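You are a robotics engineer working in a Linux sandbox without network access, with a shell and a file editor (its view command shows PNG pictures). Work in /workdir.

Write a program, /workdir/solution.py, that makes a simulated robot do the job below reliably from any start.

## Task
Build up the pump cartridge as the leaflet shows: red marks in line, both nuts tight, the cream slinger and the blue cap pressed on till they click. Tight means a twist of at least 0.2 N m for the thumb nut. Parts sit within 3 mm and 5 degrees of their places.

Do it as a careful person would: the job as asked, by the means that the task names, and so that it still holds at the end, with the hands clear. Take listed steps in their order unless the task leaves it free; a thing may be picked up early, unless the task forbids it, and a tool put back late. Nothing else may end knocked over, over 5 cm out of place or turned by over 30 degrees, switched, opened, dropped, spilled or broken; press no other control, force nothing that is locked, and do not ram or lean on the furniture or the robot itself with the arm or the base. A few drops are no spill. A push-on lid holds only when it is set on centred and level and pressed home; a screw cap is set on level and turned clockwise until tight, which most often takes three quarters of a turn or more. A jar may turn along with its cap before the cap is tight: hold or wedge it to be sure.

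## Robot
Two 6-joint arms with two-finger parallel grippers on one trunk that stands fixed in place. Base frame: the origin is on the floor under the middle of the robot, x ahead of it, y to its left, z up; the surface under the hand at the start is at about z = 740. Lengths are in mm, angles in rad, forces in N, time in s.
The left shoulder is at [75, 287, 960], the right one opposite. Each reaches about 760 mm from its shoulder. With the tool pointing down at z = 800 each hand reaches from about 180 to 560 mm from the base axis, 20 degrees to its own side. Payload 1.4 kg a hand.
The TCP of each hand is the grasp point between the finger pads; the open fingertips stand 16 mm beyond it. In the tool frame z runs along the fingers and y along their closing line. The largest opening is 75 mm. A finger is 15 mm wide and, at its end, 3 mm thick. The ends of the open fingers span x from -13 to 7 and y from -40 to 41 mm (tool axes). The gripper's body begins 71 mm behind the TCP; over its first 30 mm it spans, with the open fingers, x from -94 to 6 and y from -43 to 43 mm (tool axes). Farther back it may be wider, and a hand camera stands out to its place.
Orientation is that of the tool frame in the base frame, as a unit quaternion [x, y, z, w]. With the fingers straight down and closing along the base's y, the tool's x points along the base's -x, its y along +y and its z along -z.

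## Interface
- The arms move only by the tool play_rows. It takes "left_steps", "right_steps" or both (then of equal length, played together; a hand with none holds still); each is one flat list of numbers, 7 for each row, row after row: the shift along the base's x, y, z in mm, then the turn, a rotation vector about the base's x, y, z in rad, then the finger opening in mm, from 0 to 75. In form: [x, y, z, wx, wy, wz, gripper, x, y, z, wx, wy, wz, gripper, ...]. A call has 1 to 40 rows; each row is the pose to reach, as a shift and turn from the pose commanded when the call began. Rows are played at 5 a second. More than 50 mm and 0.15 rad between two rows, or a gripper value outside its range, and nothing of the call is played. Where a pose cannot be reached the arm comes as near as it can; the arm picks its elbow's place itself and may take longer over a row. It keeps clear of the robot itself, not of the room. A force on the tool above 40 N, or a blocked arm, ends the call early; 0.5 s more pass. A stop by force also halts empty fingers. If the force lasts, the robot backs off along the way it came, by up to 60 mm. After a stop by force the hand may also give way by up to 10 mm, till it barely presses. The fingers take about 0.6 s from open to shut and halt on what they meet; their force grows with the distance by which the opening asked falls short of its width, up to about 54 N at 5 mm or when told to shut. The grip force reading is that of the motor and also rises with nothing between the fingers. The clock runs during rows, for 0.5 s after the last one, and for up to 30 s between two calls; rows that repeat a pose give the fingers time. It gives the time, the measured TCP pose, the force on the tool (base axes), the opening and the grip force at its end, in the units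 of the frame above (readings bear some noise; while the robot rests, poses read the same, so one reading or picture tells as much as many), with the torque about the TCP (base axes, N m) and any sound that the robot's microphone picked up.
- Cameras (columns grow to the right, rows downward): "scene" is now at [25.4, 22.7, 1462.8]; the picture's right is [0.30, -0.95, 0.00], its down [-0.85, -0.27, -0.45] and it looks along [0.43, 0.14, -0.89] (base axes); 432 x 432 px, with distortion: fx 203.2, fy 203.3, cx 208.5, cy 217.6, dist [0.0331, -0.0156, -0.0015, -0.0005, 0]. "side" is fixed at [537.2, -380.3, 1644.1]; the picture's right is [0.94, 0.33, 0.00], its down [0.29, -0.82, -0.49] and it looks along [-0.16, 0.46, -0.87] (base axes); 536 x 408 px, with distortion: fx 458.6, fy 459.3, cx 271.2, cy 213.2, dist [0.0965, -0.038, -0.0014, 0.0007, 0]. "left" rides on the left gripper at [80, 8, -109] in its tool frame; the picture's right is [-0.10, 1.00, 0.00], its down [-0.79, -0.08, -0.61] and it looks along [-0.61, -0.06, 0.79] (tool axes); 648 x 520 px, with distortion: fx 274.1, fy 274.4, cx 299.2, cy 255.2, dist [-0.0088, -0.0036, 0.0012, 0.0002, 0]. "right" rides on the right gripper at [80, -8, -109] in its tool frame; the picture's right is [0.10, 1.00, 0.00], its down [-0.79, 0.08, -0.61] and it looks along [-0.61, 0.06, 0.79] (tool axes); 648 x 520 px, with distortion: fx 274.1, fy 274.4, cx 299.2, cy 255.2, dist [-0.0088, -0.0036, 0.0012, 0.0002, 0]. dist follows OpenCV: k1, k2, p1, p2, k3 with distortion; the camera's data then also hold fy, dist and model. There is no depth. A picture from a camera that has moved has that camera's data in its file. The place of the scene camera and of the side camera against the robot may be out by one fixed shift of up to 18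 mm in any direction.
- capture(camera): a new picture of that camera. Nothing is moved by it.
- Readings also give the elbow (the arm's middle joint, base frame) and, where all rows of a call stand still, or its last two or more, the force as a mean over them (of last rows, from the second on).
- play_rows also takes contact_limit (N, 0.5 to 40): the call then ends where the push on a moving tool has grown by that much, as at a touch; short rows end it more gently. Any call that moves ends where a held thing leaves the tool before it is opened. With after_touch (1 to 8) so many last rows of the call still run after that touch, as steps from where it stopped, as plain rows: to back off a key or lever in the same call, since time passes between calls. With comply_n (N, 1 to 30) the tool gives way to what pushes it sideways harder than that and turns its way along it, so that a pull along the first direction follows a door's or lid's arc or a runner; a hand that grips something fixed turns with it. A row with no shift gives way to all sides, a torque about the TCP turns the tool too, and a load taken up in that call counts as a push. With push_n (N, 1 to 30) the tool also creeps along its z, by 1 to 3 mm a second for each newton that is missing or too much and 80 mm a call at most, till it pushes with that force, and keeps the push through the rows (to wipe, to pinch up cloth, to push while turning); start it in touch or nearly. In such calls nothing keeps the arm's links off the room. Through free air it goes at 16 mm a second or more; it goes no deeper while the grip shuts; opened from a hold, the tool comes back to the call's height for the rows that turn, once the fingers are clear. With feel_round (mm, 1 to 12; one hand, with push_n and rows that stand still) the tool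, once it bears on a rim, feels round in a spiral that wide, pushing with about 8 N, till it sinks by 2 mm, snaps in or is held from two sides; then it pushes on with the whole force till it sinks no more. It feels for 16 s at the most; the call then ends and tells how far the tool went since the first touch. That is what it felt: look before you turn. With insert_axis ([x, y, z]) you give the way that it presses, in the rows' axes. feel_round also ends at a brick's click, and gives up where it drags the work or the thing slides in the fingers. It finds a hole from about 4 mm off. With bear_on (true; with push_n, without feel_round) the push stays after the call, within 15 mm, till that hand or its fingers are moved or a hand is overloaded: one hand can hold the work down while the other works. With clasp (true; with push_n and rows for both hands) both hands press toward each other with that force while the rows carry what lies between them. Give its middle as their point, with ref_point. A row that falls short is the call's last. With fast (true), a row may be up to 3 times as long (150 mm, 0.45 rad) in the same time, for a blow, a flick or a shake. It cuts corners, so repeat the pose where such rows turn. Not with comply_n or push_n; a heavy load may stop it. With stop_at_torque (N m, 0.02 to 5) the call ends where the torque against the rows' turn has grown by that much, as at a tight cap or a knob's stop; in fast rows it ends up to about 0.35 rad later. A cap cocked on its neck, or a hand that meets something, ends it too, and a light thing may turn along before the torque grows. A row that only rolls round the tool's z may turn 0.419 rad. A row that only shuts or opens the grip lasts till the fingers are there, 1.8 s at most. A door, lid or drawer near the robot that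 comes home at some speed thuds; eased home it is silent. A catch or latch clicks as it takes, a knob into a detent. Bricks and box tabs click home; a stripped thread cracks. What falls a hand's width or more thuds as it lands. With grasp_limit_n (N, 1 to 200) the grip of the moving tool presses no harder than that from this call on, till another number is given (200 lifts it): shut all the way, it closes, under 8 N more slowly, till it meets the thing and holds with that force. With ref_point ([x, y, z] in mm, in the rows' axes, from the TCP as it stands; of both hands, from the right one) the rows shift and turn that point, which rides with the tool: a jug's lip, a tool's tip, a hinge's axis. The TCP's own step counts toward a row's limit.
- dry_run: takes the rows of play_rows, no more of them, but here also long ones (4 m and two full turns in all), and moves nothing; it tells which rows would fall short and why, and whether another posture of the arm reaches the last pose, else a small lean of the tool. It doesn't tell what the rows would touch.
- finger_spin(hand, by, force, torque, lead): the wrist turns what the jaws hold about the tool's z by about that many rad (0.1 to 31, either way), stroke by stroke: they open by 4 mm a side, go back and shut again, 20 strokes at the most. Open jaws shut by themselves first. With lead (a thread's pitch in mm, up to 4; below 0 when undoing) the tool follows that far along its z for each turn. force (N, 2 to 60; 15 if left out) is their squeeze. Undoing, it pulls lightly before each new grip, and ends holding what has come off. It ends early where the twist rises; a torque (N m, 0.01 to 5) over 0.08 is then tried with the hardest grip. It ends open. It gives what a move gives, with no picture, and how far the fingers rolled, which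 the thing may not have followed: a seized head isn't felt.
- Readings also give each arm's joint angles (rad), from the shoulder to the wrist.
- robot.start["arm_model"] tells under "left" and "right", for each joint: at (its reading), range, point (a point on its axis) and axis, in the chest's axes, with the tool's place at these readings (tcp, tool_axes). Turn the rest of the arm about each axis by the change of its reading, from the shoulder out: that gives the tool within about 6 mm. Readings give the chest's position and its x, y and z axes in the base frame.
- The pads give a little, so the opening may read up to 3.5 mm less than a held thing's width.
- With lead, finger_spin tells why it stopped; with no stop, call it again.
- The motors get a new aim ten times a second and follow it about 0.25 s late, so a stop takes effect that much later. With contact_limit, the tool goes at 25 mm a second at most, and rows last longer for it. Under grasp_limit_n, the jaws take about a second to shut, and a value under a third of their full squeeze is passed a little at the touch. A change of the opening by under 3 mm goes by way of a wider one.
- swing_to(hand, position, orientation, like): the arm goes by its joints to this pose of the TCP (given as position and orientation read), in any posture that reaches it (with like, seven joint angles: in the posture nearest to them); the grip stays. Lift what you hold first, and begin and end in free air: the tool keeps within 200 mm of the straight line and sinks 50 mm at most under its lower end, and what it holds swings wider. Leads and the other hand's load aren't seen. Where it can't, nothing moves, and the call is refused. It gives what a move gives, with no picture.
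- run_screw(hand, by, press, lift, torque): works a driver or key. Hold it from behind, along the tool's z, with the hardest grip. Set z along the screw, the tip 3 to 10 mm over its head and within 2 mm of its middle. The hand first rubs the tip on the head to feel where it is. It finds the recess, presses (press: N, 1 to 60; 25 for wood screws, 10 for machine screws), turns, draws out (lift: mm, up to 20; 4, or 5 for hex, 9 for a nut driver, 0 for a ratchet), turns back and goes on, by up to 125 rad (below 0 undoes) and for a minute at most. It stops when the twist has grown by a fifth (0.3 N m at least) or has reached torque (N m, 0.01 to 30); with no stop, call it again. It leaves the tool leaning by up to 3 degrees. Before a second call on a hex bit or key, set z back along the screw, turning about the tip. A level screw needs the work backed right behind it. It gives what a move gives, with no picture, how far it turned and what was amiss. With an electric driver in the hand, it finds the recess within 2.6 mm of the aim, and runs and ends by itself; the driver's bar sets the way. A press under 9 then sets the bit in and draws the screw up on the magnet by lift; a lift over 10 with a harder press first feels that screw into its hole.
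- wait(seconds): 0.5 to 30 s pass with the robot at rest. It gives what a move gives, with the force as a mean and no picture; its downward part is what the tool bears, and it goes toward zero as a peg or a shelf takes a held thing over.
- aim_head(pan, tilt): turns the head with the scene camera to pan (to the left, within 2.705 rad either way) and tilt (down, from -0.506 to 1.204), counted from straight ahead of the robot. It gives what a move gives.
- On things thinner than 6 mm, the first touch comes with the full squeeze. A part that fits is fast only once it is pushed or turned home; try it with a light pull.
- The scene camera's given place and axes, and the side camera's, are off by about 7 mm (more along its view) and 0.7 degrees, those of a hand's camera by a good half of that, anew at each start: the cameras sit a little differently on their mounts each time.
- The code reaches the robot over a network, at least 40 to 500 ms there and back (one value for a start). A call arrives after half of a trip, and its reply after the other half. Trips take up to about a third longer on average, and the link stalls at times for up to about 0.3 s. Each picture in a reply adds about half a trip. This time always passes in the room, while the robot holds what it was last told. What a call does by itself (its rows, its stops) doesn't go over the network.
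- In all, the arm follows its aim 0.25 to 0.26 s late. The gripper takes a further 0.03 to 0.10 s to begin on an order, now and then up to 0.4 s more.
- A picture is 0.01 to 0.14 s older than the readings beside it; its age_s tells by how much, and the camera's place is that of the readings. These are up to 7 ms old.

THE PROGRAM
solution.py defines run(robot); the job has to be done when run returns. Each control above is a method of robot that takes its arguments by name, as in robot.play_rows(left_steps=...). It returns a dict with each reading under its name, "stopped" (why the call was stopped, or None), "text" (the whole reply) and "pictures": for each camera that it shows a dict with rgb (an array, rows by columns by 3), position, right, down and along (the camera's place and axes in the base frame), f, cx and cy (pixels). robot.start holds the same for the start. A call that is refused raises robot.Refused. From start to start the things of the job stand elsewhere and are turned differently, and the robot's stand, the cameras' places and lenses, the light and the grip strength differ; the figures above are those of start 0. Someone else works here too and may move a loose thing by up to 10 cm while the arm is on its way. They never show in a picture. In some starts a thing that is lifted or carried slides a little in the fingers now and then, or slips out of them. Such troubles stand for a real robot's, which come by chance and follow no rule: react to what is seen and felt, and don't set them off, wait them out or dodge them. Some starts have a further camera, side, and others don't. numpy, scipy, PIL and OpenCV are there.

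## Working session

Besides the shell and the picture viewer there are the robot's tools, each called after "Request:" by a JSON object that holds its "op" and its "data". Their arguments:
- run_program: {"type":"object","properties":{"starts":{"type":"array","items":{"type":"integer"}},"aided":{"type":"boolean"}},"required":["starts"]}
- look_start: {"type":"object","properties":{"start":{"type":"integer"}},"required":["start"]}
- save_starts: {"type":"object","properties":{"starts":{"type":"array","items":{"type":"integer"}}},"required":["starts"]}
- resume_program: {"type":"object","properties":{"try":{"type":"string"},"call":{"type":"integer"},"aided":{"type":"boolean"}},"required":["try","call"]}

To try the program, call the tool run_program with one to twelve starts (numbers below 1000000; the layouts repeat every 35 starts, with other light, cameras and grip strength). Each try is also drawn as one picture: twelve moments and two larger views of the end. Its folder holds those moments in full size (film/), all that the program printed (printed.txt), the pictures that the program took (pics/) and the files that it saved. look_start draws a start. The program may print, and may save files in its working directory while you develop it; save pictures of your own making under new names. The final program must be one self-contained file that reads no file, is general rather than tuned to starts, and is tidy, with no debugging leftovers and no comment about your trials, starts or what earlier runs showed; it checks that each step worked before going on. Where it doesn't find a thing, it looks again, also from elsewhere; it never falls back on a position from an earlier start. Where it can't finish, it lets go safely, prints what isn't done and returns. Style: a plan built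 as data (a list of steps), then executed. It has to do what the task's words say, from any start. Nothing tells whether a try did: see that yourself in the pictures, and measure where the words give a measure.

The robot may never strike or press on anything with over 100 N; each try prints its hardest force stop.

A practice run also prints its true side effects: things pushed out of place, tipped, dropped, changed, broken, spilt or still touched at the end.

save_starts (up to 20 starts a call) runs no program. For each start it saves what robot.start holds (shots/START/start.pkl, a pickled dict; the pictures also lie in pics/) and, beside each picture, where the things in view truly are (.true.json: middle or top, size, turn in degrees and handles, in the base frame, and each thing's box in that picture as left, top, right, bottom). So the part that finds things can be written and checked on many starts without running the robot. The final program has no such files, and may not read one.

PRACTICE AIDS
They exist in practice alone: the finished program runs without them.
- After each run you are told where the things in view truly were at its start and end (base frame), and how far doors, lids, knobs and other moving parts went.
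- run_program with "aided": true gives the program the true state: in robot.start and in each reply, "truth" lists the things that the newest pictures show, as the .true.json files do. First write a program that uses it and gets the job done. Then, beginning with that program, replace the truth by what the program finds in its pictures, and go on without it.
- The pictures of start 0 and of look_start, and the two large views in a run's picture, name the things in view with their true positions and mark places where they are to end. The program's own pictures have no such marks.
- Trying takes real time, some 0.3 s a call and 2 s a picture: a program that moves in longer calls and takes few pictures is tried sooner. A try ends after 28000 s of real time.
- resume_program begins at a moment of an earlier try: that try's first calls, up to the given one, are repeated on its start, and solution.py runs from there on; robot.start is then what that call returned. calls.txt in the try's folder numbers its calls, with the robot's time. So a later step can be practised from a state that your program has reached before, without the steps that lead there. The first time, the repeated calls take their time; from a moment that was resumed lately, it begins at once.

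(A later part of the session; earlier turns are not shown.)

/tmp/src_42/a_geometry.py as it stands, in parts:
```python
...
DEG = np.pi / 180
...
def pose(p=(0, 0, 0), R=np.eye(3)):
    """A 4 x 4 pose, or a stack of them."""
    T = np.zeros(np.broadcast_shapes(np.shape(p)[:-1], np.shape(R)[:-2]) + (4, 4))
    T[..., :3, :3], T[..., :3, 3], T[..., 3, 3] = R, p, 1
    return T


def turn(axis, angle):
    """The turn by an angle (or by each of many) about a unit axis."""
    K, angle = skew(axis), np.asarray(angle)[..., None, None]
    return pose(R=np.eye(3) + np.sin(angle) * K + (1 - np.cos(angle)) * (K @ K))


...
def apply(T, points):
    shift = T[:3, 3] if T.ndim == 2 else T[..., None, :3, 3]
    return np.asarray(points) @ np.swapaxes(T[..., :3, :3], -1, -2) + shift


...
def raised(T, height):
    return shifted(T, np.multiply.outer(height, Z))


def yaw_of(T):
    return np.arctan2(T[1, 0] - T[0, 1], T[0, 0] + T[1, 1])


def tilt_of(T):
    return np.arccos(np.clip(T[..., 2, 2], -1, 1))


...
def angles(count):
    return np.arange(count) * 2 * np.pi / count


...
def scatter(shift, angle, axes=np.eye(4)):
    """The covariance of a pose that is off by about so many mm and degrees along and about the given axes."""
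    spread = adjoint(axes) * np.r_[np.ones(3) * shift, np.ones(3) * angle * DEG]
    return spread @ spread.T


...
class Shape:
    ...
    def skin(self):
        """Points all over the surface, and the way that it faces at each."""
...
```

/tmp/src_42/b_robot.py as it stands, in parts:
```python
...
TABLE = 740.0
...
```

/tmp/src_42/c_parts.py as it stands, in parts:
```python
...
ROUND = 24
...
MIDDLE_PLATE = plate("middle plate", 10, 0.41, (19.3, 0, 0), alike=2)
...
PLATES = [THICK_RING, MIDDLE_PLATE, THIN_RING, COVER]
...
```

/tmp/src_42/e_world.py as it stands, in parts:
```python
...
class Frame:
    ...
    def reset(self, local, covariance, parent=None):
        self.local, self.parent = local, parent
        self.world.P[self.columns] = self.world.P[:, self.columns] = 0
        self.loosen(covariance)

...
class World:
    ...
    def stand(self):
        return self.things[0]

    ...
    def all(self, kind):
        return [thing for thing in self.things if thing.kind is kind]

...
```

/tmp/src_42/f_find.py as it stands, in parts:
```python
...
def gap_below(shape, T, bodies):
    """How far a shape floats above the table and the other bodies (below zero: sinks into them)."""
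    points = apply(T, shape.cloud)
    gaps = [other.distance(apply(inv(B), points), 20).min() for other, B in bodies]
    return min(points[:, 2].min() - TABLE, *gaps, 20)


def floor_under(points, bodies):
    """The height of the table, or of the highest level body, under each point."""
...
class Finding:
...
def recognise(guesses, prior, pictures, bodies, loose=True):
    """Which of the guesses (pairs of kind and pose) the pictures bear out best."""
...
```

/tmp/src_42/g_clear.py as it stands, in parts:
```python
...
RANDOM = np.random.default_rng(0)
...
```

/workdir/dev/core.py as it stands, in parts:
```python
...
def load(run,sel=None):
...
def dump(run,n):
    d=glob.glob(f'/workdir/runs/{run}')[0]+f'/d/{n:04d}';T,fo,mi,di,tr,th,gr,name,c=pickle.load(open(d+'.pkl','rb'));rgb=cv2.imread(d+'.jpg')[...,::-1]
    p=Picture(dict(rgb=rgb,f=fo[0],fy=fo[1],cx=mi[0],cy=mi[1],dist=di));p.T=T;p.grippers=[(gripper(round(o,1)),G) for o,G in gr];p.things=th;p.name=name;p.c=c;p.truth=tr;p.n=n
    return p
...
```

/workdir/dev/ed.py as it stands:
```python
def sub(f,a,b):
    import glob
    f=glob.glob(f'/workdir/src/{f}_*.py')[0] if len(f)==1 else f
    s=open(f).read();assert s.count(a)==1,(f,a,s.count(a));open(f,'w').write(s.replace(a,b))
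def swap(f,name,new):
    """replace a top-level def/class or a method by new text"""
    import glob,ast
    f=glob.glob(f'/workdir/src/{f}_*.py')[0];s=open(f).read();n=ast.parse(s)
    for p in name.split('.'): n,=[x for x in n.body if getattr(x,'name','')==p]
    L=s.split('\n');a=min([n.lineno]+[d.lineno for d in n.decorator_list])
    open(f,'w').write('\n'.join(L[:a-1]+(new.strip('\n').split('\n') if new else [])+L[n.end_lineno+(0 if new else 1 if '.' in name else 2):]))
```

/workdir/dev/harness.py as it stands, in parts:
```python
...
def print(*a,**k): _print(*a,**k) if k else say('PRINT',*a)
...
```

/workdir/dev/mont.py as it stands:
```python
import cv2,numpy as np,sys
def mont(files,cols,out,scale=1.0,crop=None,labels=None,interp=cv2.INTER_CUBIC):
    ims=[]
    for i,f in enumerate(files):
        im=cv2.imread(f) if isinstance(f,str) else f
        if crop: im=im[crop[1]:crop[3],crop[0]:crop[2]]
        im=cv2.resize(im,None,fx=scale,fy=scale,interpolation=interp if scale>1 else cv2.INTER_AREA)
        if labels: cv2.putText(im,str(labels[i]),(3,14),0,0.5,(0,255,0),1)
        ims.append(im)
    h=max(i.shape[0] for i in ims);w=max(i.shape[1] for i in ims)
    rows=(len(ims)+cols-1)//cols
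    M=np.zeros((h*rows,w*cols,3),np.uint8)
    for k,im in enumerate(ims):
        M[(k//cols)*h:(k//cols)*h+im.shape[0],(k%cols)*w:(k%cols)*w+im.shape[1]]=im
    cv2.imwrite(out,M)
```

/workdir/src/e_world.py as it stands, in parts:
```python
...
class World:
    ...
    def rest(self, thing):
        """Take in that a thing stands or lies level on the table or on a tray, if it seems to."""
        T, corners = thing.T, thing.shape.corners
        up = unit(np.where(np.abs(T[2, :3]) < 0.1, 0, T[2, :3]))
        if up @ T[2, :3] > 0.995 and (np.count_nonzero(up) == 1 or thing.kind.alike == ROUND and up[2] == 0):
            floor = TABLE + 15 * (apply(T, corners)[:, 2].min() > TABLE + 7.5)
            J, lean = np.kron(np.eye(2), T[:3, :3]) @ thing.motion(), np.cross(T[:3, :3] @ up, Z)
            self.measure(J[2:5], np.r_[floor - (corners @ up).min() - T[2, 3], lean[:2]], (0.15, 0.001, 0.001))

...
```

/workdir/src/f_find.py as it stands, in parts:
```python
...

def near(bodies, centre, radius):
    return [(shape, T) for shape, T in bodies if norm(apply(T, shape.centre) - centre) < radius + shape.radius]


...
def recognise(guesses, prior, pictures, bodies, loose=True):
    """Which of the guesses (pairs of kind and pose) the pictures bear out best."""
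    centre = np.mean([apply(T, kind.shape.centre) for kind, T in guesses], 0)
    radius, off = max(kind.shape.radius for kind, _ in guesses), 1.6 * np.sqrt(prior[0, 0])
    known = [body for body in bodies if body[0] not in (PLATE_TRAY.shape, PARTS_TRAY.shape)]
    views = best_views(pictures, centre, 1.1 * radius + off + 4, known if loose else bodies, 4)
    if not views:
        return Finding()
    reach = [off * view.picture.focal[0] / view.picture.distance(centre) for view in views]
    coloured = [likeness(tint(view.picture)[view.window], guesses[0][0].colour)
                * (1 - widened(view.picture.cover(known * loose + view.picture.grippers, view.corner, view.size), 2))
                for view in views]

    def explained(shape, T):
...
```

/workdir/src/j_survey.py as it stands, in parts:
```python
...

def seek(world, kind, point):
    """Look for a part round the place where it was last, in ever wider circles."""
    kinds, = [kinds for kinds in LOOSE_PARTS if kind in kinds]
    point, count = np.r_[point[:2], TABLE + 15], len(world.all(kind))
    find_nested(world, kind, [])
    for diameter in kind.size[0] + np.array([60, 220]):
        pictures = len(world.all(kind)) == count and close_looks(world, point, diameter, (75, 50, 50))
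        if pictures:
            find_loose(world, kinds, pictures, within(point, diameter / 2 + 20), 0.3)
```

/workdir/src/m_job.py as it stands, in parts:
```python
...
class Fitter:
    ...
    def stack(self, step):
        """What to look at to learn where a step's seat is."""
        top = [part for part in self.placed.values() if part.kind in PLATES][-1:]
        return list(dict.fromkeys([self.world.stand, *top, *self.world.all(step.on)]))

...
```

```bash
cd /workdir/dev; cat > e91.py <<'E'
from ed import *
sub('e','''        if up @ T[2, :3] > 0.995 and (np.count_nonzero(up) == 1 or thing.kind.alike == ROUND and up[2] == 0):
            floor = TABLE + 15 * (apply(T, corners)[:, 2].min() > TABLE + 7.5)
''','''        is_level = up @ T[2, :3] > 0.995 and (np.count_nonzero(up) == 1 or thing.kind.alike == ROUND and up[2] == 0)
        height = apply(T, corners)[:, 2].min() - TABLE
        if is_level and height < 28:
            floor = TABLE + 15 * (height > 7.5)
''')
sub('f','''def near(bodies, centre, radius):''','''def fallen(kind, middle, scope, bodies, count):
    """Poses in which a part may have come to lie on top of the bodies round a point: the steadiest of random ones."""
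    shape, tries = kind.shape, 25 * count
    points = shape.skin[0][::1 + len(shape.skin[0]) // int(20 * shape.radius)]
    steps = np.arange(-scope - shape.radius - 2, scope + shape.radius + 2)
    cells = middle + np.array(list(product(steps, steps, [0])))
    floor = floor_under(cells, bodies).reshape(len(steps), -1)
    tilts = RANDOM.uniform(0, 1 if kind in PLATES else np.pi, tries)
    tilts[::5] = np.round(tilts[::5] / (np.pi / 2)) * np.pi / 2
    yaws, spins = RANDOM.uniform(0, 2 * np.pi, (2, tries))
    poses = pose(middle + RANDOM.uniform(-scope, scope, (tries, 3))) @ turn(Z, yaws) @ turn(Y, tilts) @ turn(Z, spins)
    ways, found = turn(Z, angles(8))[:, :3, 0], []
    for T in poses:
        offsets = (points - shape.centre) @ T[:3, :3].T
        x, y, _ = (offsets + T[:3, 3] - cells[0]).round().astype(int).T
        gaps = offsets[:, 2] + T[2, 3] - floor[x, y]
        wobble = np.where(ways @ offsets.T > 0, gaps, np.inf).min(1).max() - gaps.min()
        found.append((wobble + RANDOM.uniform(0, shape.radius / 12), raised(T, -gaps.min()) @ pose(-shape.centre)))
    return [T for _, T in sorted(found, key=lambda entry: entry[0])[:count]]


def near(bodies, centre, radius):''')
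sub('f','''    centre = np.mean([apply(T, kind.shape.centre) for kind, T in guesses], 0)
    radius, off = max(kind.shape.radius for kind, _ in guesses), 1.6 * np.sqrt(prior[0, 0])
''','''    centres = np.array([apply(T, kind.shape.centre) for kind, T in guesses])
    centre, scope = centres.mean(0), np.ptp(centres[:, :2], axis=0).min() / 2
    radius, off = max(kind.shape.radius for kind, _ in guesses), 1.6 * np.sqrt(prior[0, 0])
''')
sub('f','1.1 * radius + off + 4,','1.1 * radius + scope + off + 4,')
sub('j','''def seek(world, kind, point):''','''def find_on_stand(world, kind, pictures):
    """What the pictures show most clearly of a part that may have fallen on the stand or the stack."""
    bodies, best, is_large = near(world.bodies(), world.stand.centre, 90), Finding(), kind.mass > 0.1
    places, scope, count = ([(0, 0)] * 6, 45, 250) if is_large else (product(range(-60, 61, 30), (-42, -14, 14, 42)), 15, 70)

    def checked(poses, off):
        prior = scatter(off, 10, pose(kind.shape.centre))
        finding = recognise([(kind, T) for T in poses], prior, pictures, bodies, False)
        if finding.kind:
            finding.merit -= 0.1 * max(-gap_below(kind.shape, finding.T, bodies) - 1.5, 0)
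        return finding

    for x, y in places:
        finding = checked(fallen(kind, apply(world.stand.T, (x, y, 0)), scope, bodies, count), 9 if is_large else 6)
        best = max(best, checked([finding.T], 3) if finding.kind else finding)
    return best


def seek(world, kind, point):''')
E
python e91.py; cat > t84.py <<'E'
from core import *
run=glob.glob('/workdir/runs/043_start415')[0]
f,n=pickle.load(open(run+'/ck_0198.pkl','rb'));w=f.world
w.things.remove(w.all(MIDDLE_PLATE)[0])
for ns in ((211,213,215),(211,213,215),(615,617)):
    P=[dump('043*415',n) for n in ns]
    w.stand.reset(P[-1].things[0][1],scatter(1,1))
    t=time.time();r=find_on_stand(w,MIDDLE_PLATE,P)
    print(round(r.merit,2),apply(r.T,r.kind.shape.centre),yaw_of(r.T)/DEG,tilt_of(r.T)/DEG,time.time()-t,flush=True)
E
timeout 200 python t84.py
```

```text
0.62 [497.39 157.17 831.47] -91.39274838932188 36.08021877170749 20.805174589157104
0.62 [497.41 157.18 831.49] -91.39530759802363 36.0799111798411 20.440160512924194
0.65 [495.2  156.87 830.95] -91.66018269829497 36.04978729737633 20.14708948135376
```

```bash
cd /workdir; ls src; wc -l src/*; cat src/j_survey.py
```

```text
0_head.txt
a_geometry.py
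b_robot.py
c_parts.py
d_vision.py
e_world.py
f_find.py
g_clear.py
h_hands.py
i_grips.py
j_survey.py
k_handle.py
m_job.py
z_run.py
     8 src/0_head.txt
   272 src/a_geometry.py
   116 src/b_robot.py
   142 src/c_parts.py
   182 src/d_vision.py
   272 src/e_world.py
   278 src/f_find.py
   198 src/g_clear.py
   204 src/h_hands.py
   270 src/i_grips.py
   269 src/j_survey.py
   283 src/k_handle.py
   537 src/m_job.py
    19 src/z_run.py
  3050 total


# ---------------------------------------------------------------- taking stock of the bench

# Where the cameras go for a view of the whole bench: x, y, z, and the tool's yaw and pitch in degrees.
OUTLOOKS = {"left": [(260, 200, 1000, -60, 5), (230, 60, 1020, -25, -5), (330, 20, 1010, -15, 15),
                     (400, 150, 1010, -10, 15), (420, 330, 1010, 0, 15), (390, 480, 1010, 10, 15),
                     (335, 590, 1010, 32, 14), (230, 500, 1030, 10, -5), (220, 290, 1030, 0, -10)],
            "right": [(220, -290, 1030, 0, -10), (420, -290, 1010, 0, 15), (400, -150, 1010, 10, 15),
                      (330, -20, 1010, 15, 15), (230, -60, 1020, 25, -5), (260, -200, 1000, 60, 5)]}
LOOSE_PARTS = [PLATES, ROTORS, [NUT, NUT, BUSH], [SLINGER], [CAP], [VALVE], [SHORT_VANE] * 2,
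               [LONG_VANE] * 2, [WASHER] * 2, [PIN] * 2]


def sweep(world):
    """Pictures of the whole bench from both hands."""
    pictures = []
    for arm in world.arms:
        world.other(arm).withdraw()
        for x, y, z, yaw, pitch in OUTLOOKS[arm.name] * (arm.held is None):
            T = flat(x, y, z, yaw * DEG) @ turn(Y, -pitch * DEG) @ DOWN @ pose(-arm.chain.mount[:3, 3])
            arm.travel(arm.chain.inverse(T), 2)
            pictures.append(arm.look())
            sight_fixtures(world, pictures[-1], np.array([x + 120, y, TABLE]))
    world.right.withdraw()
    return pictures


def replay(world, pictures):
    """Go through earlier pictures, with the model's arms put where they were for each."""
    now = [(arm.q, arm.opening) for arm in world.arms]
    for picture in pictures:
        for arm, posture in zip(world.arms, picture.postures):
            arm.moved(*posture)
        picture.arm.slacken(0)
        world.place(picture, picture.arm)
        yield picture
    for arm, posture in zip(world.arms, now):
        arm.moved(*posture)


def common_rays(pictures):
    """Features that two of the pictures show: the numbers of these two, and the ray in each camera's frame."""
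    sift, pairs, rays = cv2.SIFT_create(500, contrastThreshold=0.015), [], []
    found = [sift.detectAndCompute(p.rgb, 1 - widened(p.cover(p.grippers), 15)) for p in pictures]
    for (a, (points, marks)), (b, (others, other_marks)) in combinations(enumerate(found), 2):
        if min(len(points), len(others)) > 1 and pictures[a].distance(pictures[b].T[:3, 3]) < 230:
            matches = [best for best, next_best in cv2.BFMatcher().knnMatch(marks, other_marks, 2)
                       if best.distance < 0.7 * next_best.distance]
            pairs += [(a, b)] * len(matches)
            rays += [(pictures[a].ray(points[m.queryIdx].pt), pictures[b].ray(others[m.trainIdx].pt)) for m in matches]
    return np.reshape(pairs, (-1, 2)).astype(int).T, np.reshape(rays, (-1, 2, 3, 1)).swapaxes(0, 1)


def learn_wrist(arm, pictures):
    """Learn how the camera sits from the fingertips, then the wrist's offsets from making common rays meet."""
    world, wrist = arm.world, np.r_[arm.columns][arm.WRIST]
    for picture in replay(world, pictures[:3]):
        world.sight(picture, arm, arm, Fingertips(arm.opening))
    pairs, rays = common_rays(pictures)
    q = np.array([arm.q + arm.error(arm.q) for _ in replay(world, pictures)])

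    def misses(offsets):
        cameras = (arm.chain.forward(q + np.r_[0, 0, 0, offsets]) @ arm.camera.local)[pairs]
        one, other = (cameras[..., :3, :3] @ rays)[..., 0]
        across = unit(np.cross(cameras[1, :, :3, 3] - cameras[0, :, :3, 3], one))
        return np.r_[(across * other).sum(1), 0.02 * offsets]

    offsets = np.zeros(3)
    for scale in (0.05, 0.02, 0.008):
        offsets = least_squares(misses, offsets, loss="cauchy", f_scale=scale).x
    world.measure(np.eye(len(world.P))[wrist], offsets, np.full(3, (0.7 + 30 / (len(pairs[0]) + 1)) * DEG))


def find_fixture(world, kind, pictures, area):
    """The pictures don't agree yet, so the stand is sought in single ones."""
    best = Finding()
    known = [thing.body for thing in world.things if thing.kind.colour is not WOOD]
    for rank, spot in enumerate(islice(spots(kind, pictures, known, area), 4)):
        singles = [[view.picture] for view in best_views(pictures, spot[:3, 3], 100, [], 3)]
        for some in singles if kind is STAND else [pictures]:
            finding = identify([kind], spot, some, world.bodies(), 15)
            best = max(best, replace(finding, merit=finding.merit - 0.05 * rank))
            if best.merit > (0.62 if kind is STAND else 0.4):
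                return best
    return best


def by_nearness(world, point):
    """The arms that hold nothing, the one nearer to the point first."""
    return sorted((arm for arm in world.arms if not arm.held), key=lambda arm: norm(arm.chain.points[0] - point))


def follow_tray(world, picture, tray):
    """See whether a tray has been pushed a little, and with it all that lies on it."""
    for thing in world.things:
        if thing.parent is None and thing.kind not in FIXTURES and floor_under([thing.centre], [tray.body]) > TABLE:
            thing.attach(tray)
    doubt = world.P.copy()
    tray.loosen(scatter((12, 12, 0), (0, 0, 5)))
    if world.sight(picture, picture.arm, tray, tray.shape).quality < 0.45:
        world.P = doubt


def sight_fixtures(world, picture, point):
    for thing in world.things:
        if thing.kind in (STAND, PARTS_TRAY, PLATE_TRAY) and norm(thing.centre - point) < thing.shape.radius + 70:
            fit = world.sight(picture, picture.arm, thing, thing.shape)
            if thing.kind is not STAND and fit.seen > 400 and fit.quality < 0.2:
                follow_tray(world, picture, thing)


def close_looks(world, point, diameter, elevations=(75, 40, 40)):
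    """Pictures of a place from near by and from several sides."""
    pictures = []
    for arm in by_nearness(world, point):
        world.other(arm).make_room(point)
        for elevation in elevations[len(pictures):]:
            picture = arm.look_at(ring(point, diameter + 15), elevation, floor=TABLE + 75,
                                  taken=[taken.T[:3, 3] for taken in pictures])
            if picture:
                sight_fixtures(world, picture, point)
                pictures.append(picture)
        if len(pictures) == len(elevations):
            break
    return pictures


def work_area(world):
    """The cells of the grid that lie on the bench, in an arm's reach and not under the leaflet."""
    leaflet, = world.all(LEAFLET)
    x, y, _ = np.moveaxis(apply(inv(leaflet.T), GRID), -1, 0)
    beside = (x < -leaflet.kind.size[0] / 2 - 10) | (np.abs(y) > leaflet.kind.size[1] / 2 + 15)
    return world.bench & beside & np.any([within(arm.chain.points[0], 770) for arm in world.arms], axis=0)


def find_loose(world, kinds, pictures, area=True, least=0.18):
    """Add those of some kinds of one colour that the world model lacks and the pictures show."""
    def clearest_spot(pictures, area):
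        known = [thing.body for thing in world.things if thing.kind.colour is not WOOD]
        return next(spots(kinds[0], pictures, known, work_area(world) & area), None) if pictures else None

    def is_taken(point):
        return any(thing.shape.hull.distance(apply(inv(thing.T), [point])) < 3
                   for thing in world.things if thing.kind in kinds)

    def accept(finding):
        gap = gap_below(finding.kind.shape, finding.T, world.bodies())
        if finding.kind in missing and gap > -4 and not is_taken(apply(finding.T, finding.kind.shape.centre)):
            missing.remove(finding.kind)
            world.add(finding.kind, raised(finding.T, -min(gap, 3)), scatter(3, 3)).proof = finding.proof

    missing, doubtful = list(kinds), []
    for thing in world.things:
        if thing.kind in missing:
            missing.remove(thing.kind)
    for _ in range(len(missing) + 3):
        spot = clearest_spot(pictures, area) if missing else None
        if spot is None:
            break
        point, sought = spot[:3, 3], list(dict.fromkeys(missing))
        area = area & ~within(point, np.clip(kinds[0].size[1] + 5, 16, 40))
        if is_taken(point):
            continue
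        finding = identify(sought, spot, pictures, world.bodies())
        if finding.merit < 0.45 or tilt_of(finding.T) > 0.1:
            close = close_looks(world, point, kinds[0].size[0])
            spot = clearest_spot(close, within(point, 50))
            closer = Finding() if spot is None else identify(sought, spot, close, world.bodies(), 8)
            finding = closer if closer.merit > min(finding.merit, 0.6) - 0.2 else finding
        if finding.merit > 0.35:
            accept(finding)
        elif finding.merit > least:
            doubtful.append(finding)
    for finding in sorted(doubtful, reverse=True):
        accept(finding)


def find_fixtures(world, pictures):
    world.start_afresh()
    for arm in world.arms:
        learn_wrist(arm, [picture for picture in pictures if picture.arm is arm])
    for kind in FIXTURES:
        area = bench_outline(list(replay(world, pictures)))
        for thing in world.things:
            area &= norm(GRID - thing.centre, axis=2) > 150
        finding = find_fixture(world, kind, pictures, area)
        if finding.merit < 0.25:
            raise Trouble(f"the {kind.name} is not to be seen")
        T = flat(*finding.T[:2, 3], TABLE, yaw_of(finding.T))
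        thing = world.add(kind, T, scatter((10, 10, 0.1), (0.02, 0.02, 2)))
        for picture in replay(world, sorted(pictures, key=lambda picture: picture.distance(thing.centre))):
            world.sight(picture, picture.arm, thing, thing.shape, 0.45 if kind is STAND else 0.3)
    stand, pictures = world.stand, list(replay(world, pictures))
    either_way = [(STAND, T) for T in stand.T @ turn(Z, angles(2))]
    if recognise(either_way, scatter(1, 0.5), pictures, []).T[:3, 0] @ stand.T[:3, 0] < 0:
        stand.reframe(turn(Z, np.pi))
    world.bench = bench_outline(pictures)
    outline = GRID[world.bench > 0][:, :2].astype(np.float32)
    square = turn(Z, wrap(cv2.minAreaRect(outline)[2] * DEG, np.pi / 2))
    world.wall = square @ pose((0, (outline @ square[:2, 1]).min() + 5, 0))


def find_nested(world, kind, pictures):
    """Add the parts of a kind that stand in the parts tray's holders, looking closely where the pictures don't do."""
    def recognised(pictures):
        return recognise([(kind, tray.T @ nest)], scatter((1.5, 1.5, 0.5), 1), pictures, world.bodies(), False)

    tray, = world.all(PARTS_TRAY)
    for nest in NESTS.get(kind, ()):
        point = apply(tray.T @ nest, kind.shape.centre)
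        if len(world.all(kind)) < 2 and all(norm(thing.centre - point) > 20 for thing in world.all(kind)):
            finding = recognised(pictures)
            if finding.merit < 0.25:
                finding = recognised(close_looks(world, point, 20, (45, 45)))
            if finding.merit > 0.25:
                world.add(kind, finding.T, scatter(2, 2))


def find_parts(world, pictures):
    for kind in NESTS:
        find_nested(world, kind, pictures)
    for kinds in LOOSE_PARTS:
        find_loose(world, kinds, pictures)


def within(point, radius):
    return norm(GRID[..., :2] - point[:2], axis=2) < radius


def seek_stand(world):
    """Find the stand again after it has moved a little."""
    stand = world.stand
    pictures = close_looks(world, stand.T[:3, 3], 240, (70, 50))
    for spot in islice(spots(STAND, pictures, [], within(stand.centre, 140)), 1 if pictures else 0):
        finding = identify([STAND], spot, pictures, [], 10)
        if finding.merit > 0.3:
            yaw = yaw_of(stand.T) + wrap(yaw_of(finding.T) - yaw_of(stand.T), np.pi)
            stand.reset(flat(*finding.T[:2, 3], TABLE, yaw), scatter((3, 3, 0.1), (0.02, 0.02, 1.5)))
            world.sight(pictures[-1], pictures[-1].arm, stand, stand.shape)


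def find_on_stand(world, kind, pictures):
    """What the pictures show most clearly of a part that may have fallen on the stand or the stack."""
    bodies, best, is_large = near(world.bodies(), world.stand.centre, 90), Finding(), kind.mass > 0.1
    places, scope, count = ([(0, 0)] * 6, 45, 250) if is_large else (product(range(-60, 61, 30), (-42, -14, 14, 42)), 15, 70)

    def checked(poses, off):
        prior = scatter(off, 10, pose(kind.shape.centre))
        finding = recognise([(kind, T) for T in poses], prior, pictures, bodies, False)
        if finding.kind:
            finding.merit -= 0.1 * max(-gap_below(kind.shape, finding.T, bodies) - 1.5, 0)
        return finding

    for x, y in places:
        finding = checked(fallen(kind, apply(world.stand.T, (x, y, 0)), scope, bodies, count), 9 if is_large else 6)
        best = max(best, checked([finding.T], 3) if finding.kind else finding)
    return best


def seek(world, kind, point):
    """Look for a part round the place where it was last, in ever wider circles."""
    kinds, = [kinds for kinds in LOOSE_PARTS if kind in kinds]
    point, count = np.r_[point[:2], TABLE + 15], len(world.all(kind))
    find_nested(world, kind, [])
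    for diameter in kind.size[0] + np.array([60, 220]):
        pictures = len(world.all(kind)) == count and close_looks(world, point, diameter, (75, 50, 50))
        if pictures:
            find_loose(world, kinds, pictures, within(point, diameter / 2 + 20), 0.3)
```

```bash
cd /workdir; grep -n "def \|^class " src/m_job.py; cat dev/t84.py; cat dev/ed.py
```

```text
6:class Step:
42:class Fitter:
45:    def __init__(self, robot):
53:    def survey(self, _):
61:    def bring_stand_near(self, leeway, _):
81:    def can_build(self):
94:    def seat(self, step):
97:    def placing(self, arm, grips, part, step, least=0.0):
101:    def wanted(self, arm, part, step):
108:    def handover(self, arm, grip, part, step, tries):
114:    def choose_grip(self, part, T, step):
132:    def take(self, step):
158:    def put_aside(self, arm, keep_free=(), step=None):
170:    def fetch(self, step):
195:    def stack(self, step):
200:    def line_up(self, arm, step, grip):
205:        def tool(height):
225:    def offset(self, part, step):
229:    def tap(self, arm, step, tool, rim, aim, miss):
249:    def start_thread(self, arm):
254:        def arc(angle):
273:    def feel_in(self, arm, step, tool, rim, middle):
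287:    def lower(self, arm, step, tool):
299:    def bear_down(self, arm, forces):
310:    def rise(self, arm):
317:    def release(self, arm, step):
330:    def place(self, step):
346:    def press(self, part, height, forces):
359:    def is_tight(self, arm, arc):
369:    def give_stroke(self, arm, rows, quick):
379:    def tighten(self, nut, seat):
386:        def arc(step):
417:    def inspect(self, step, pictures):
425:    def is_askew(self, step, pictures, merit):
435:    def has_strayed(self, part):
446:    def check(self, step):
464:    def make_fast(self):
473:    def carry_out(self, step, attempt):
491:    def seek_lost(self):
500:    def recover(self):
518:    def persist(self, action, *arguments):
530:    def leave(self, _):
from core import *
run=glob.glob('/workdir/runs/043_start415')[0]
f,n=pickle.load(open(run+'/ck_0198.pkl','rb'));w=f.world
w.things.remove(w.all(MIDDLE_PLATE)[0])
for ns in ((211,213,215),(211,213,215),(615,617)):
    P=[dump('043*415',n) for n in ns]
    w.stand.reset(P[-1].things[0][1],scatter(1,1))
    t=time.time();r=find_on_stand(w,MIDDLE_PLATE,P)
    print(round(r.merit,2),apply(r.T,r.kind.shape.centre),yaw_of(r.T)/DEG,tilt_of(r.T)/DEG,time.time()-t,flush=True)
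def sub(f,a,b):
    import glob
    f=glob.glob(f'/workdir/src/{f}_*.py')[0] if len(f)==1 else f
    s=open(f).read();assert s.count(a)==1,(f,a,s.count(a));open(f,'w').write(s.replace(a,b))
def swap(f,name,new):
    """replace a top-level def/class or a method by new text"""
    import glob,ast
    f=glob.glob(f'/workdir/src/{f}_*.py')[0];s=open(f).read();n=ast.parse(s)
    for p in name.split('.'): n,=[x for x in n.body if getattr(x,'name','')==p]
    L=s.split('\n');a=min([n.lineno]+[d.lineno for d in n.decorator_list])
    open(f,'w').write('\n'.join(L[:a-1]+(new.strip('\n').split('\n') if new else [])+L[n.end_lineno+(0 if new else 1 if '.' in name else 2):]))
```

```bash
cd /workdir; sed -n 1,200p src/m_job.py; sed -n 410,540p src/m_job.py; cat src/z_run.py
```

```text
# ---------------------------------------------------------------- the job

@dataclass(eq=False)
class Step:
    """One part to be fitted: its seat on another part, and the heights over the seat at which it meets a rim."""

    kind: Kind
    on: Kind
    seat: np.ndarray
    rims: tuple
    drop: float = 0.0  # the height from which it is left to slide home, or is pressed or screwed home
    aside: float = 0.0  # how far the first rim's middle lies off the seat's, along y
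    finish: str = ""


PLAN = [
    *[Step(PIN, STAND, flat(x, y, 22), (12,), drop=3) for x, y in PIN_HOLES],
    Step(THICK_RING, STAND, flat(0, 0, 34), (74, 14)),
    Step(TALL_ROTOR, STAND, flat(0, 0, 23.5), (22, 10.5), aside=1.5),
    *[Step(LONG_VANE, TALL_ROTOR, flat(x, 0, 10.5), (21.5,), drop=15) for x in (16, -16)],
    Step(MIDDLE_PLATE, STAND, flat(0, 0, 56), (52,)),
    Step(THIN_RING, STAND, flat(0, 0, 66), (42,)),
    Step(SHORT_ROTOR, TALL_ROTOR, flat(0, 0, 42.5), (16, 9.5), aside=1.5),
    *[Step(SHORT_VANE, SHORT_ROTOR, flat(x, 0, 0), (15.5,), drop=10) for x in (16, -16)],
    Step(COVER, STAND, flat(0, 0, 82), (26,)),
    *[Step(WASHER, STAND, flat(x, 0, 94), (14,), drop=6) for x in STUDS],
    *[Step(NUT, STAND, flat(x, 0, 98), (10,), drop=3, finish="screw") for x in STUDS],
    Step(BUSH, COVER, flat(0, 0, 3), (25, 9)),
    Step(SLINGER, BUSH, flat(0, 0, 18), (7,), finish="click"),
    Step(CAP, COVER, flat(0, -PORT, 3), (9,), finish="click"),
    Step(VALVE, COVER, flat(0, PORT, 3), (9,), drop=2),
]
AROUND = np.array(list(product(np.arange(-3.6, 3.7, 0.3), np.arange(-3.6, 3.7, 0.3), [0])))
ATTEMPTS = 10
EASY_REACH = 475  # from the nearer shoulder to the stand
LEEWAYS = 45, 260  # how far the stand is slid: within its place, or farther if the parts cannot be fitted there
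TIGHT = 0.28  # N m: the twist asked for, and some more for the joints' friction


class Fitter:
    """Works through the plan."""

    def __init__(self, robot):
        self.world, self.wishes, self.placed, self.home = World(robot), {}, {}, None
        for arm in self.world.arms:
            arm.read(robot.start)
            arm.stay()

    # ------------------------------------------------ getting ready

    def survey(self, _):
        pictures = sweep(self.world)
        if self.world.bench is None:
            find_fixtures(self.world, pictures)
        find_parts(self.world, pictures)
        self.home = Frame(self.world, pose(), scatter(0, 0), self.world.stand)
        self.home.attach(None)

    def bring_stand_near(self, leeway, _):
        """Slide the stand nearer where it is hard to reach, first putting aside the parts that are in its way."""
        world = self.world
        for _ in range(12):
            self.seek_lost()
            if not world.holder and min(reach_of(arm, world.stand.centre) for arm in world.arms) < EASY_REACH:
                return
            shift, parts = plan_slide(world, self.home.T[:3, 3], leeway)
            if parts and not world.holder:
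                grip, arm, part = cheapest((picking(arm, part, part.T), arm, part)
                                           for arm in world.arms for part in parts)
                pick(arm, part, grip)
            if world.holder:
                way = [(STAND_SWEEP, shifted(world.stand.T, share * shift)) for share in np.linspace(0, 1, 5)]
                self.put_aside(world.holder, way)
            elif norm(shift) > 10:
                slide_stand(world, shift)
            else:
                return

    def can_build(self):
        """Go through the plan in thought. Tells whether some hand reaches each seat, with a little to spare."""
        world, things = self.world, self.world.things
        world.things = [Thing(world, STAND, shifted(world.stand.T, 7 * X), scatter(0, 0)), *world.all(LEAFLET)]
        costs = []
        for step in PLAN:
            part = world.add(step.kind, self.seat(step), scatter(0, 0))
            costs.append(min(self.placing(arm, grips_of(step.kind), part, step).cost.min() for arm in world.arms))
        world.things = things
        return np.isfinite(costs).all()

    # ------------------------------------------------ fetching a part

    def seat(self, step):
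        return self.world.all(step.on)[0].T @ step.seat

    def placing(self, arm, grips, part, step, least=0.0):
        seat = self.seat(step)
        return placing(arm, grips, part, seat, step.drop, CLEAR_HEIGHT - seat[2, 3], least=least)

    def wanted(self, arm, part, step):
        """All grips of a part, at what it costs this arm to fit the part from them."""
        if arm not in self.wishes:
            grips = self.wishes[arm] = self.placing(arm, grips_of(part.kind), part, step)
            grips.cost = on_any_side(grips.cost, part.kind)
        return self.wishes[arm]

    def handover(self, arm, grip, part, step, tries):
        """How the other hand can take a part out of this grip to fit it. A short vane has no room for two hands."""
        if part.kind is SHORT_VANE:
            return Meeting(np.inf)
        return meeting(arm, grip, self.wanted(self.world.other(arm), part, step), tries)

    def choose_grip(self, part, T, step):
        """The cost, the arm and the grip to take a part from T with: to fit it, to pass it on or to stand it up."""
        picks = {arm: picking(arm, part, T) for arm in self.world.arms}
        options = [(np.inf, None, None)]
        for arm, grips in picks.items():
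            if len(grips.best()):
                total = grips.cost + self.wanted(arm, part, step).cost
                if tilt_of(T) > 1:
                    total = np.minimum(total, grips.cost + standing_cost(part.kind) + 4)
                options.append((total.min(), arm, grips[total.argmin()]))
        for (some, gain), (arm, grips) in product([(np.s_[:24:3], 2.5), (np.s_[1::3], 10)], picks.items()):
            ways = len(grips) // len(part.kind.symmetries)
            for grip in grips[grips.cost.reshape(-1, ways).argmin(0) * ways + np.arange(ways)].best(90)[some]:
                if min(option[0] for option in options) > grip.cost + gain:
                    cost = self.handover(arm, grip, part, step, 2500).cost
                    options.append((grip.cost + 2 + min(cost, 12), arm, grip))
        return min(options, key=lambda option: option[0])

    def take(self, step):
        """Pick up the part for a step that is the easiest to fit, or draw it to where it can be picked up."""
        world = self.world
        self.seek_lost()
        if all(part.fitted for part in world.all(step.kind)):
            find_parts(world, sweep(world))
        parts = [part for part in world.all(step.kind) if not part.fitted]
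        if not parts:
            raise Trouble(f"no {step.kind.name} is to be seen")
        if step.kind in SIGNS:
            tell_way_round(world, parts[0])
        _, arm, grip, part = min(((*self.choose_grip(part, part.T, step), part) for part in parts),
                                 key=lambda option: option[0])
        shift = None
        if arm is None:
            arm = by_nearness(world, part.centre)[0]
            try:
                grip, shift = cheapest([*[(improvised(arm, part), None) for _ in range(3)], *drags(arm, part)])
            except Trouble:
                world.lose(part)
                raise
        if shift is None:
            pick(arm, part, grip)
        else:
            drag(arm, part, grip, shift)

    def put_aside(self, arm, keep_free=(), step=None):
        """Set the held part down, for a step so that it is easy to take up and fit from there."""
        part = arm.held
        taker = min(self.world.arms, key=lambda hand: self.wanted(hand, part, step).cost.min()) if step else arm
        tools = list(islice(resting_places(arm, taker, keep_free), 16 if step else 1))
        if not tools:
            raise Trouble(f"there is no place to put the {part.kind.name} down")
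        if step:
            tools = sorted(tools[::4 if part.kind.alike == ROUND and tilt_of(tools[0] @ part.local) < 0.1 else 1],
                           key=lambda tool: round(2 * min(self.choose_grip(part, tool @ part.local, step)[0], 99)))
        set_down(arm, tools[0])

    def fetch(self, step):
        """Get a part for the step into a hand that can fit it. Gives that arm and its grip."""
        world, passed = self.world, False
        for _ in range(12):
            if not world.holder:
                self.take(step)
                continue
            arm, part = world.holder, world.holder.held
            ways = self.placing(arm, held_grip(arm).turned(part.kind), part, step, -1).best()
            cost, plan = ways.cost.min(initial=np.inf), Meeting(np.inf)
            if cost > 2.5 and not passed and arm.firm:
                plan = self.handover(arm, held_grip(arm)[0], part, step, 10000)
            passed = plan.cost + 2 < cost
            if passed:
                pass_on(arm, plan)
            elif len(ways):
                if arm.gentle:
                    arm.shut()
                return arm, ways[0]
            else:
                self.put_aside(arm, step=step)
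        raise Trouble(f"no grip was found from which the {step.kind.name} can be fitted")

    # ------------------------------------------------ fitting it

    def stack(self, step):
        """What to look at to learn where a step's seat is."""
        top = [part for part in self.placed.values() if part.kind in PLATES][-1:]
        return list(dict.fromkeys([self.world.stand, *top, *self.world.all(step.on)]))

    def line_up(self, arm, step, grip):
        finally:
            arm.grip(opening)
        self.rise(arm)
        if not tight:
            raise Trouble("the thumb nut does not come tight")
        nut.local = inv(world.stand.T) @ seat

    def inspect(self, step, pictures):
        """How clearly the pictures show the step's part at its seat, and how high over it."""
        part, seat = self.placed[step], self.seat(step)
        guesses = [(part.kind, T) for T in raised(seat, np.arange(0, step.drop + 7, 3))]
        prior = scatter(1, min(60 / part.shape.radius, 5), pose(part.shape.centre))
        finding = recognise(guesses, prior, pictures, self.world.bodies(part), False)
        return finding.merit, finding.T[2, 3] - seat[2, 3] if finding.kind else 0

    def is_askew(self, step, pictures, merit):
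        """Whether the pictures show the step's part leaning in the mouth of its hole, more clearly than at its seat."""
        part, mouth = self.placed[step], raised(self.seat(step), step.rims[-1] - 3)
        guesses = [(part.kind, T) for tilt in (25, 50, 80) for T in mouth @ turn(Z, angles(12)) @ turn(Y, tilt * DEG)]
        finding = recognise(guesses, scatter(2, 12, pose(part.shape.centre)), pictures, self.world.bodies(part), False)
        if finding.merit > max(merit + 0.1, 0.25) and tilt_of(finding.T) > 0.3:
            part.reset(finding.T, scatter(1.5, 8))
            part.fitted = False
        return not part.fitted

    def has_strayed(self, part):
        """Whether a part that isn't to be seen at its seat is found somewhere else."""
        world = self.world
        world.lose(part)
        known = list(world.things)
        self.seek_lost()
        if any(norm(thing.centre - part.centre) > 7 for thing in world.all(part.kind) if thing not in known):
            return True
        world.things = [*known, part]
        return False

    def check(self, step):
        """Look whether the part sits home, and push it there if it has stuck on the way."""
        world, part, pictures = self.world, self.placed[step], []
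        for arm in world.arms:
            if norm(arm.T[:3, 3] - part.centre) < 350:
                pictures.append(arm.look())
                for thing in self.stack(step):
                    sighted(world, pictures[-1], thing)
        merit, height = self.inspect(step, pictures)
        if merit < 0.35:
            pictures = close_looks(world, part.centre, part.kind.size[0], (50, 50))
            merit, height = self.inspect(step, pictures)
        if merit < 0.33 and not step.finish and (self.is_askew(step, pictures, merit) or self.has_strayed(part)):
            del self.placed[step]
            raise Trouble(f"the {part.kind.name} has not stayed in its place")
        if merit > 0.35 and height > (6 if part.kind is WASHER else 4) and step.drop and not step.finish:
            self.press(part, height, (2, 4))

    def make_fast(self):
        """Press on the parts that click in, till a click has been heard for each."""
        parts = [part for step, part in self.placed.items() if step.finish == "click"]
        for part in reversed(parts):
            if self.world.clicks < len(parts):
                self.press(part, 3, (8, 16, 24))
        if self.world.clicks < len(parts):
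            raise Trouble(f"the {parts[-1].kind.name} does not click")

    def carry_out(self, step, attempt):
        """Do a step, or what is left of it. Every other attempt begins with a new grip."""
        world, self.wishes = self.world, {}
        if world.holder and attempt % 2 == 0:
            part = world.holder.held
            self.put_aside(world.holder, step=step if part.kind is step.kind else None)
            if part in world.things:
                world.lose(part)
        if step not in self.placed:
            self.place(step)
        part = self.placed[step]
        if step.finish == "screw":
            self.tighten(part, self.seat(step))
        self.make_fast()
        self.check(step)

    # ------------------------------------------------ troubles

    def seek_lost(self):
        world = self.world
        while world.lost:
            kind, point = world.lost.pop()
            if kind is STAND:
                seek_stand(world)
            else:
                seek(world, kind, point)

    def recover(self):
        """Get the hands clear, feel whether a held part is still there, and look for whatever is lost."""
        world = self.world
        for arm in world.arms:
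            if arm.held:
                arm.goal, arm.push = arm.q, np.zeros(6)
                arm.grip(0)
                if arm.opening < 1.2:
                    world.lose(arm.held)
                    arm.held = None
        for arm in sorted(world.arms, key=lambda arm: arm.held is not None):
            arm.back_off()
        for arm in (*world.arms, world.left):
            if not arm.held:
                with suppress(Trouble):
                    arm.withdraw()
        self.seek_lost()

    def persist(self, action, *arguments):
        """Try an action again and again, putting things right in between."""
        for attempt in range(ATTEMPTS):
            try:
                if attempt:
                    self.recover()
                return action(*arguments, attempt)
            except Trouble as trouble:
                if attempt == ATTEMPTS - 1:
                    raise
                print(f"trying again: {trouble}")

    def leave(self, _):
        """Put down what is still held and take both hands away."""
        if self.world.holder:
            self.world.holder.back_off()
            self.put_aside(self.world.holder)
        for arm in self.world.arms:
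            arm.back_off()
            arm.withdraw()


def run(robot):
    fitter, left_to_do = Fitter(robot), list(PLAN)
    try:
        fitter.persist(fitter.survey)
        for leeway in LEEWAYS:
            with suppress(Trouble):
                fitter.persist(fitter.bring_stand_near, leeway)
            if fitter.can_build():
                break
        while left_to_do:
            fitter.persist(fitter.carry_out, left_to_do[0])
            left_to_do.pop(0)
        print("The cartridge is built up.")
    except (Trouble, robot.Refused) as trouble:
        print(f"Stopped: {trouble}. Not done: " + ", ".join(step.kind.name for step in left_to_do))
    with suppress(Trouble, robot.Refused):
        fitter.persist(fitter.leave)
```

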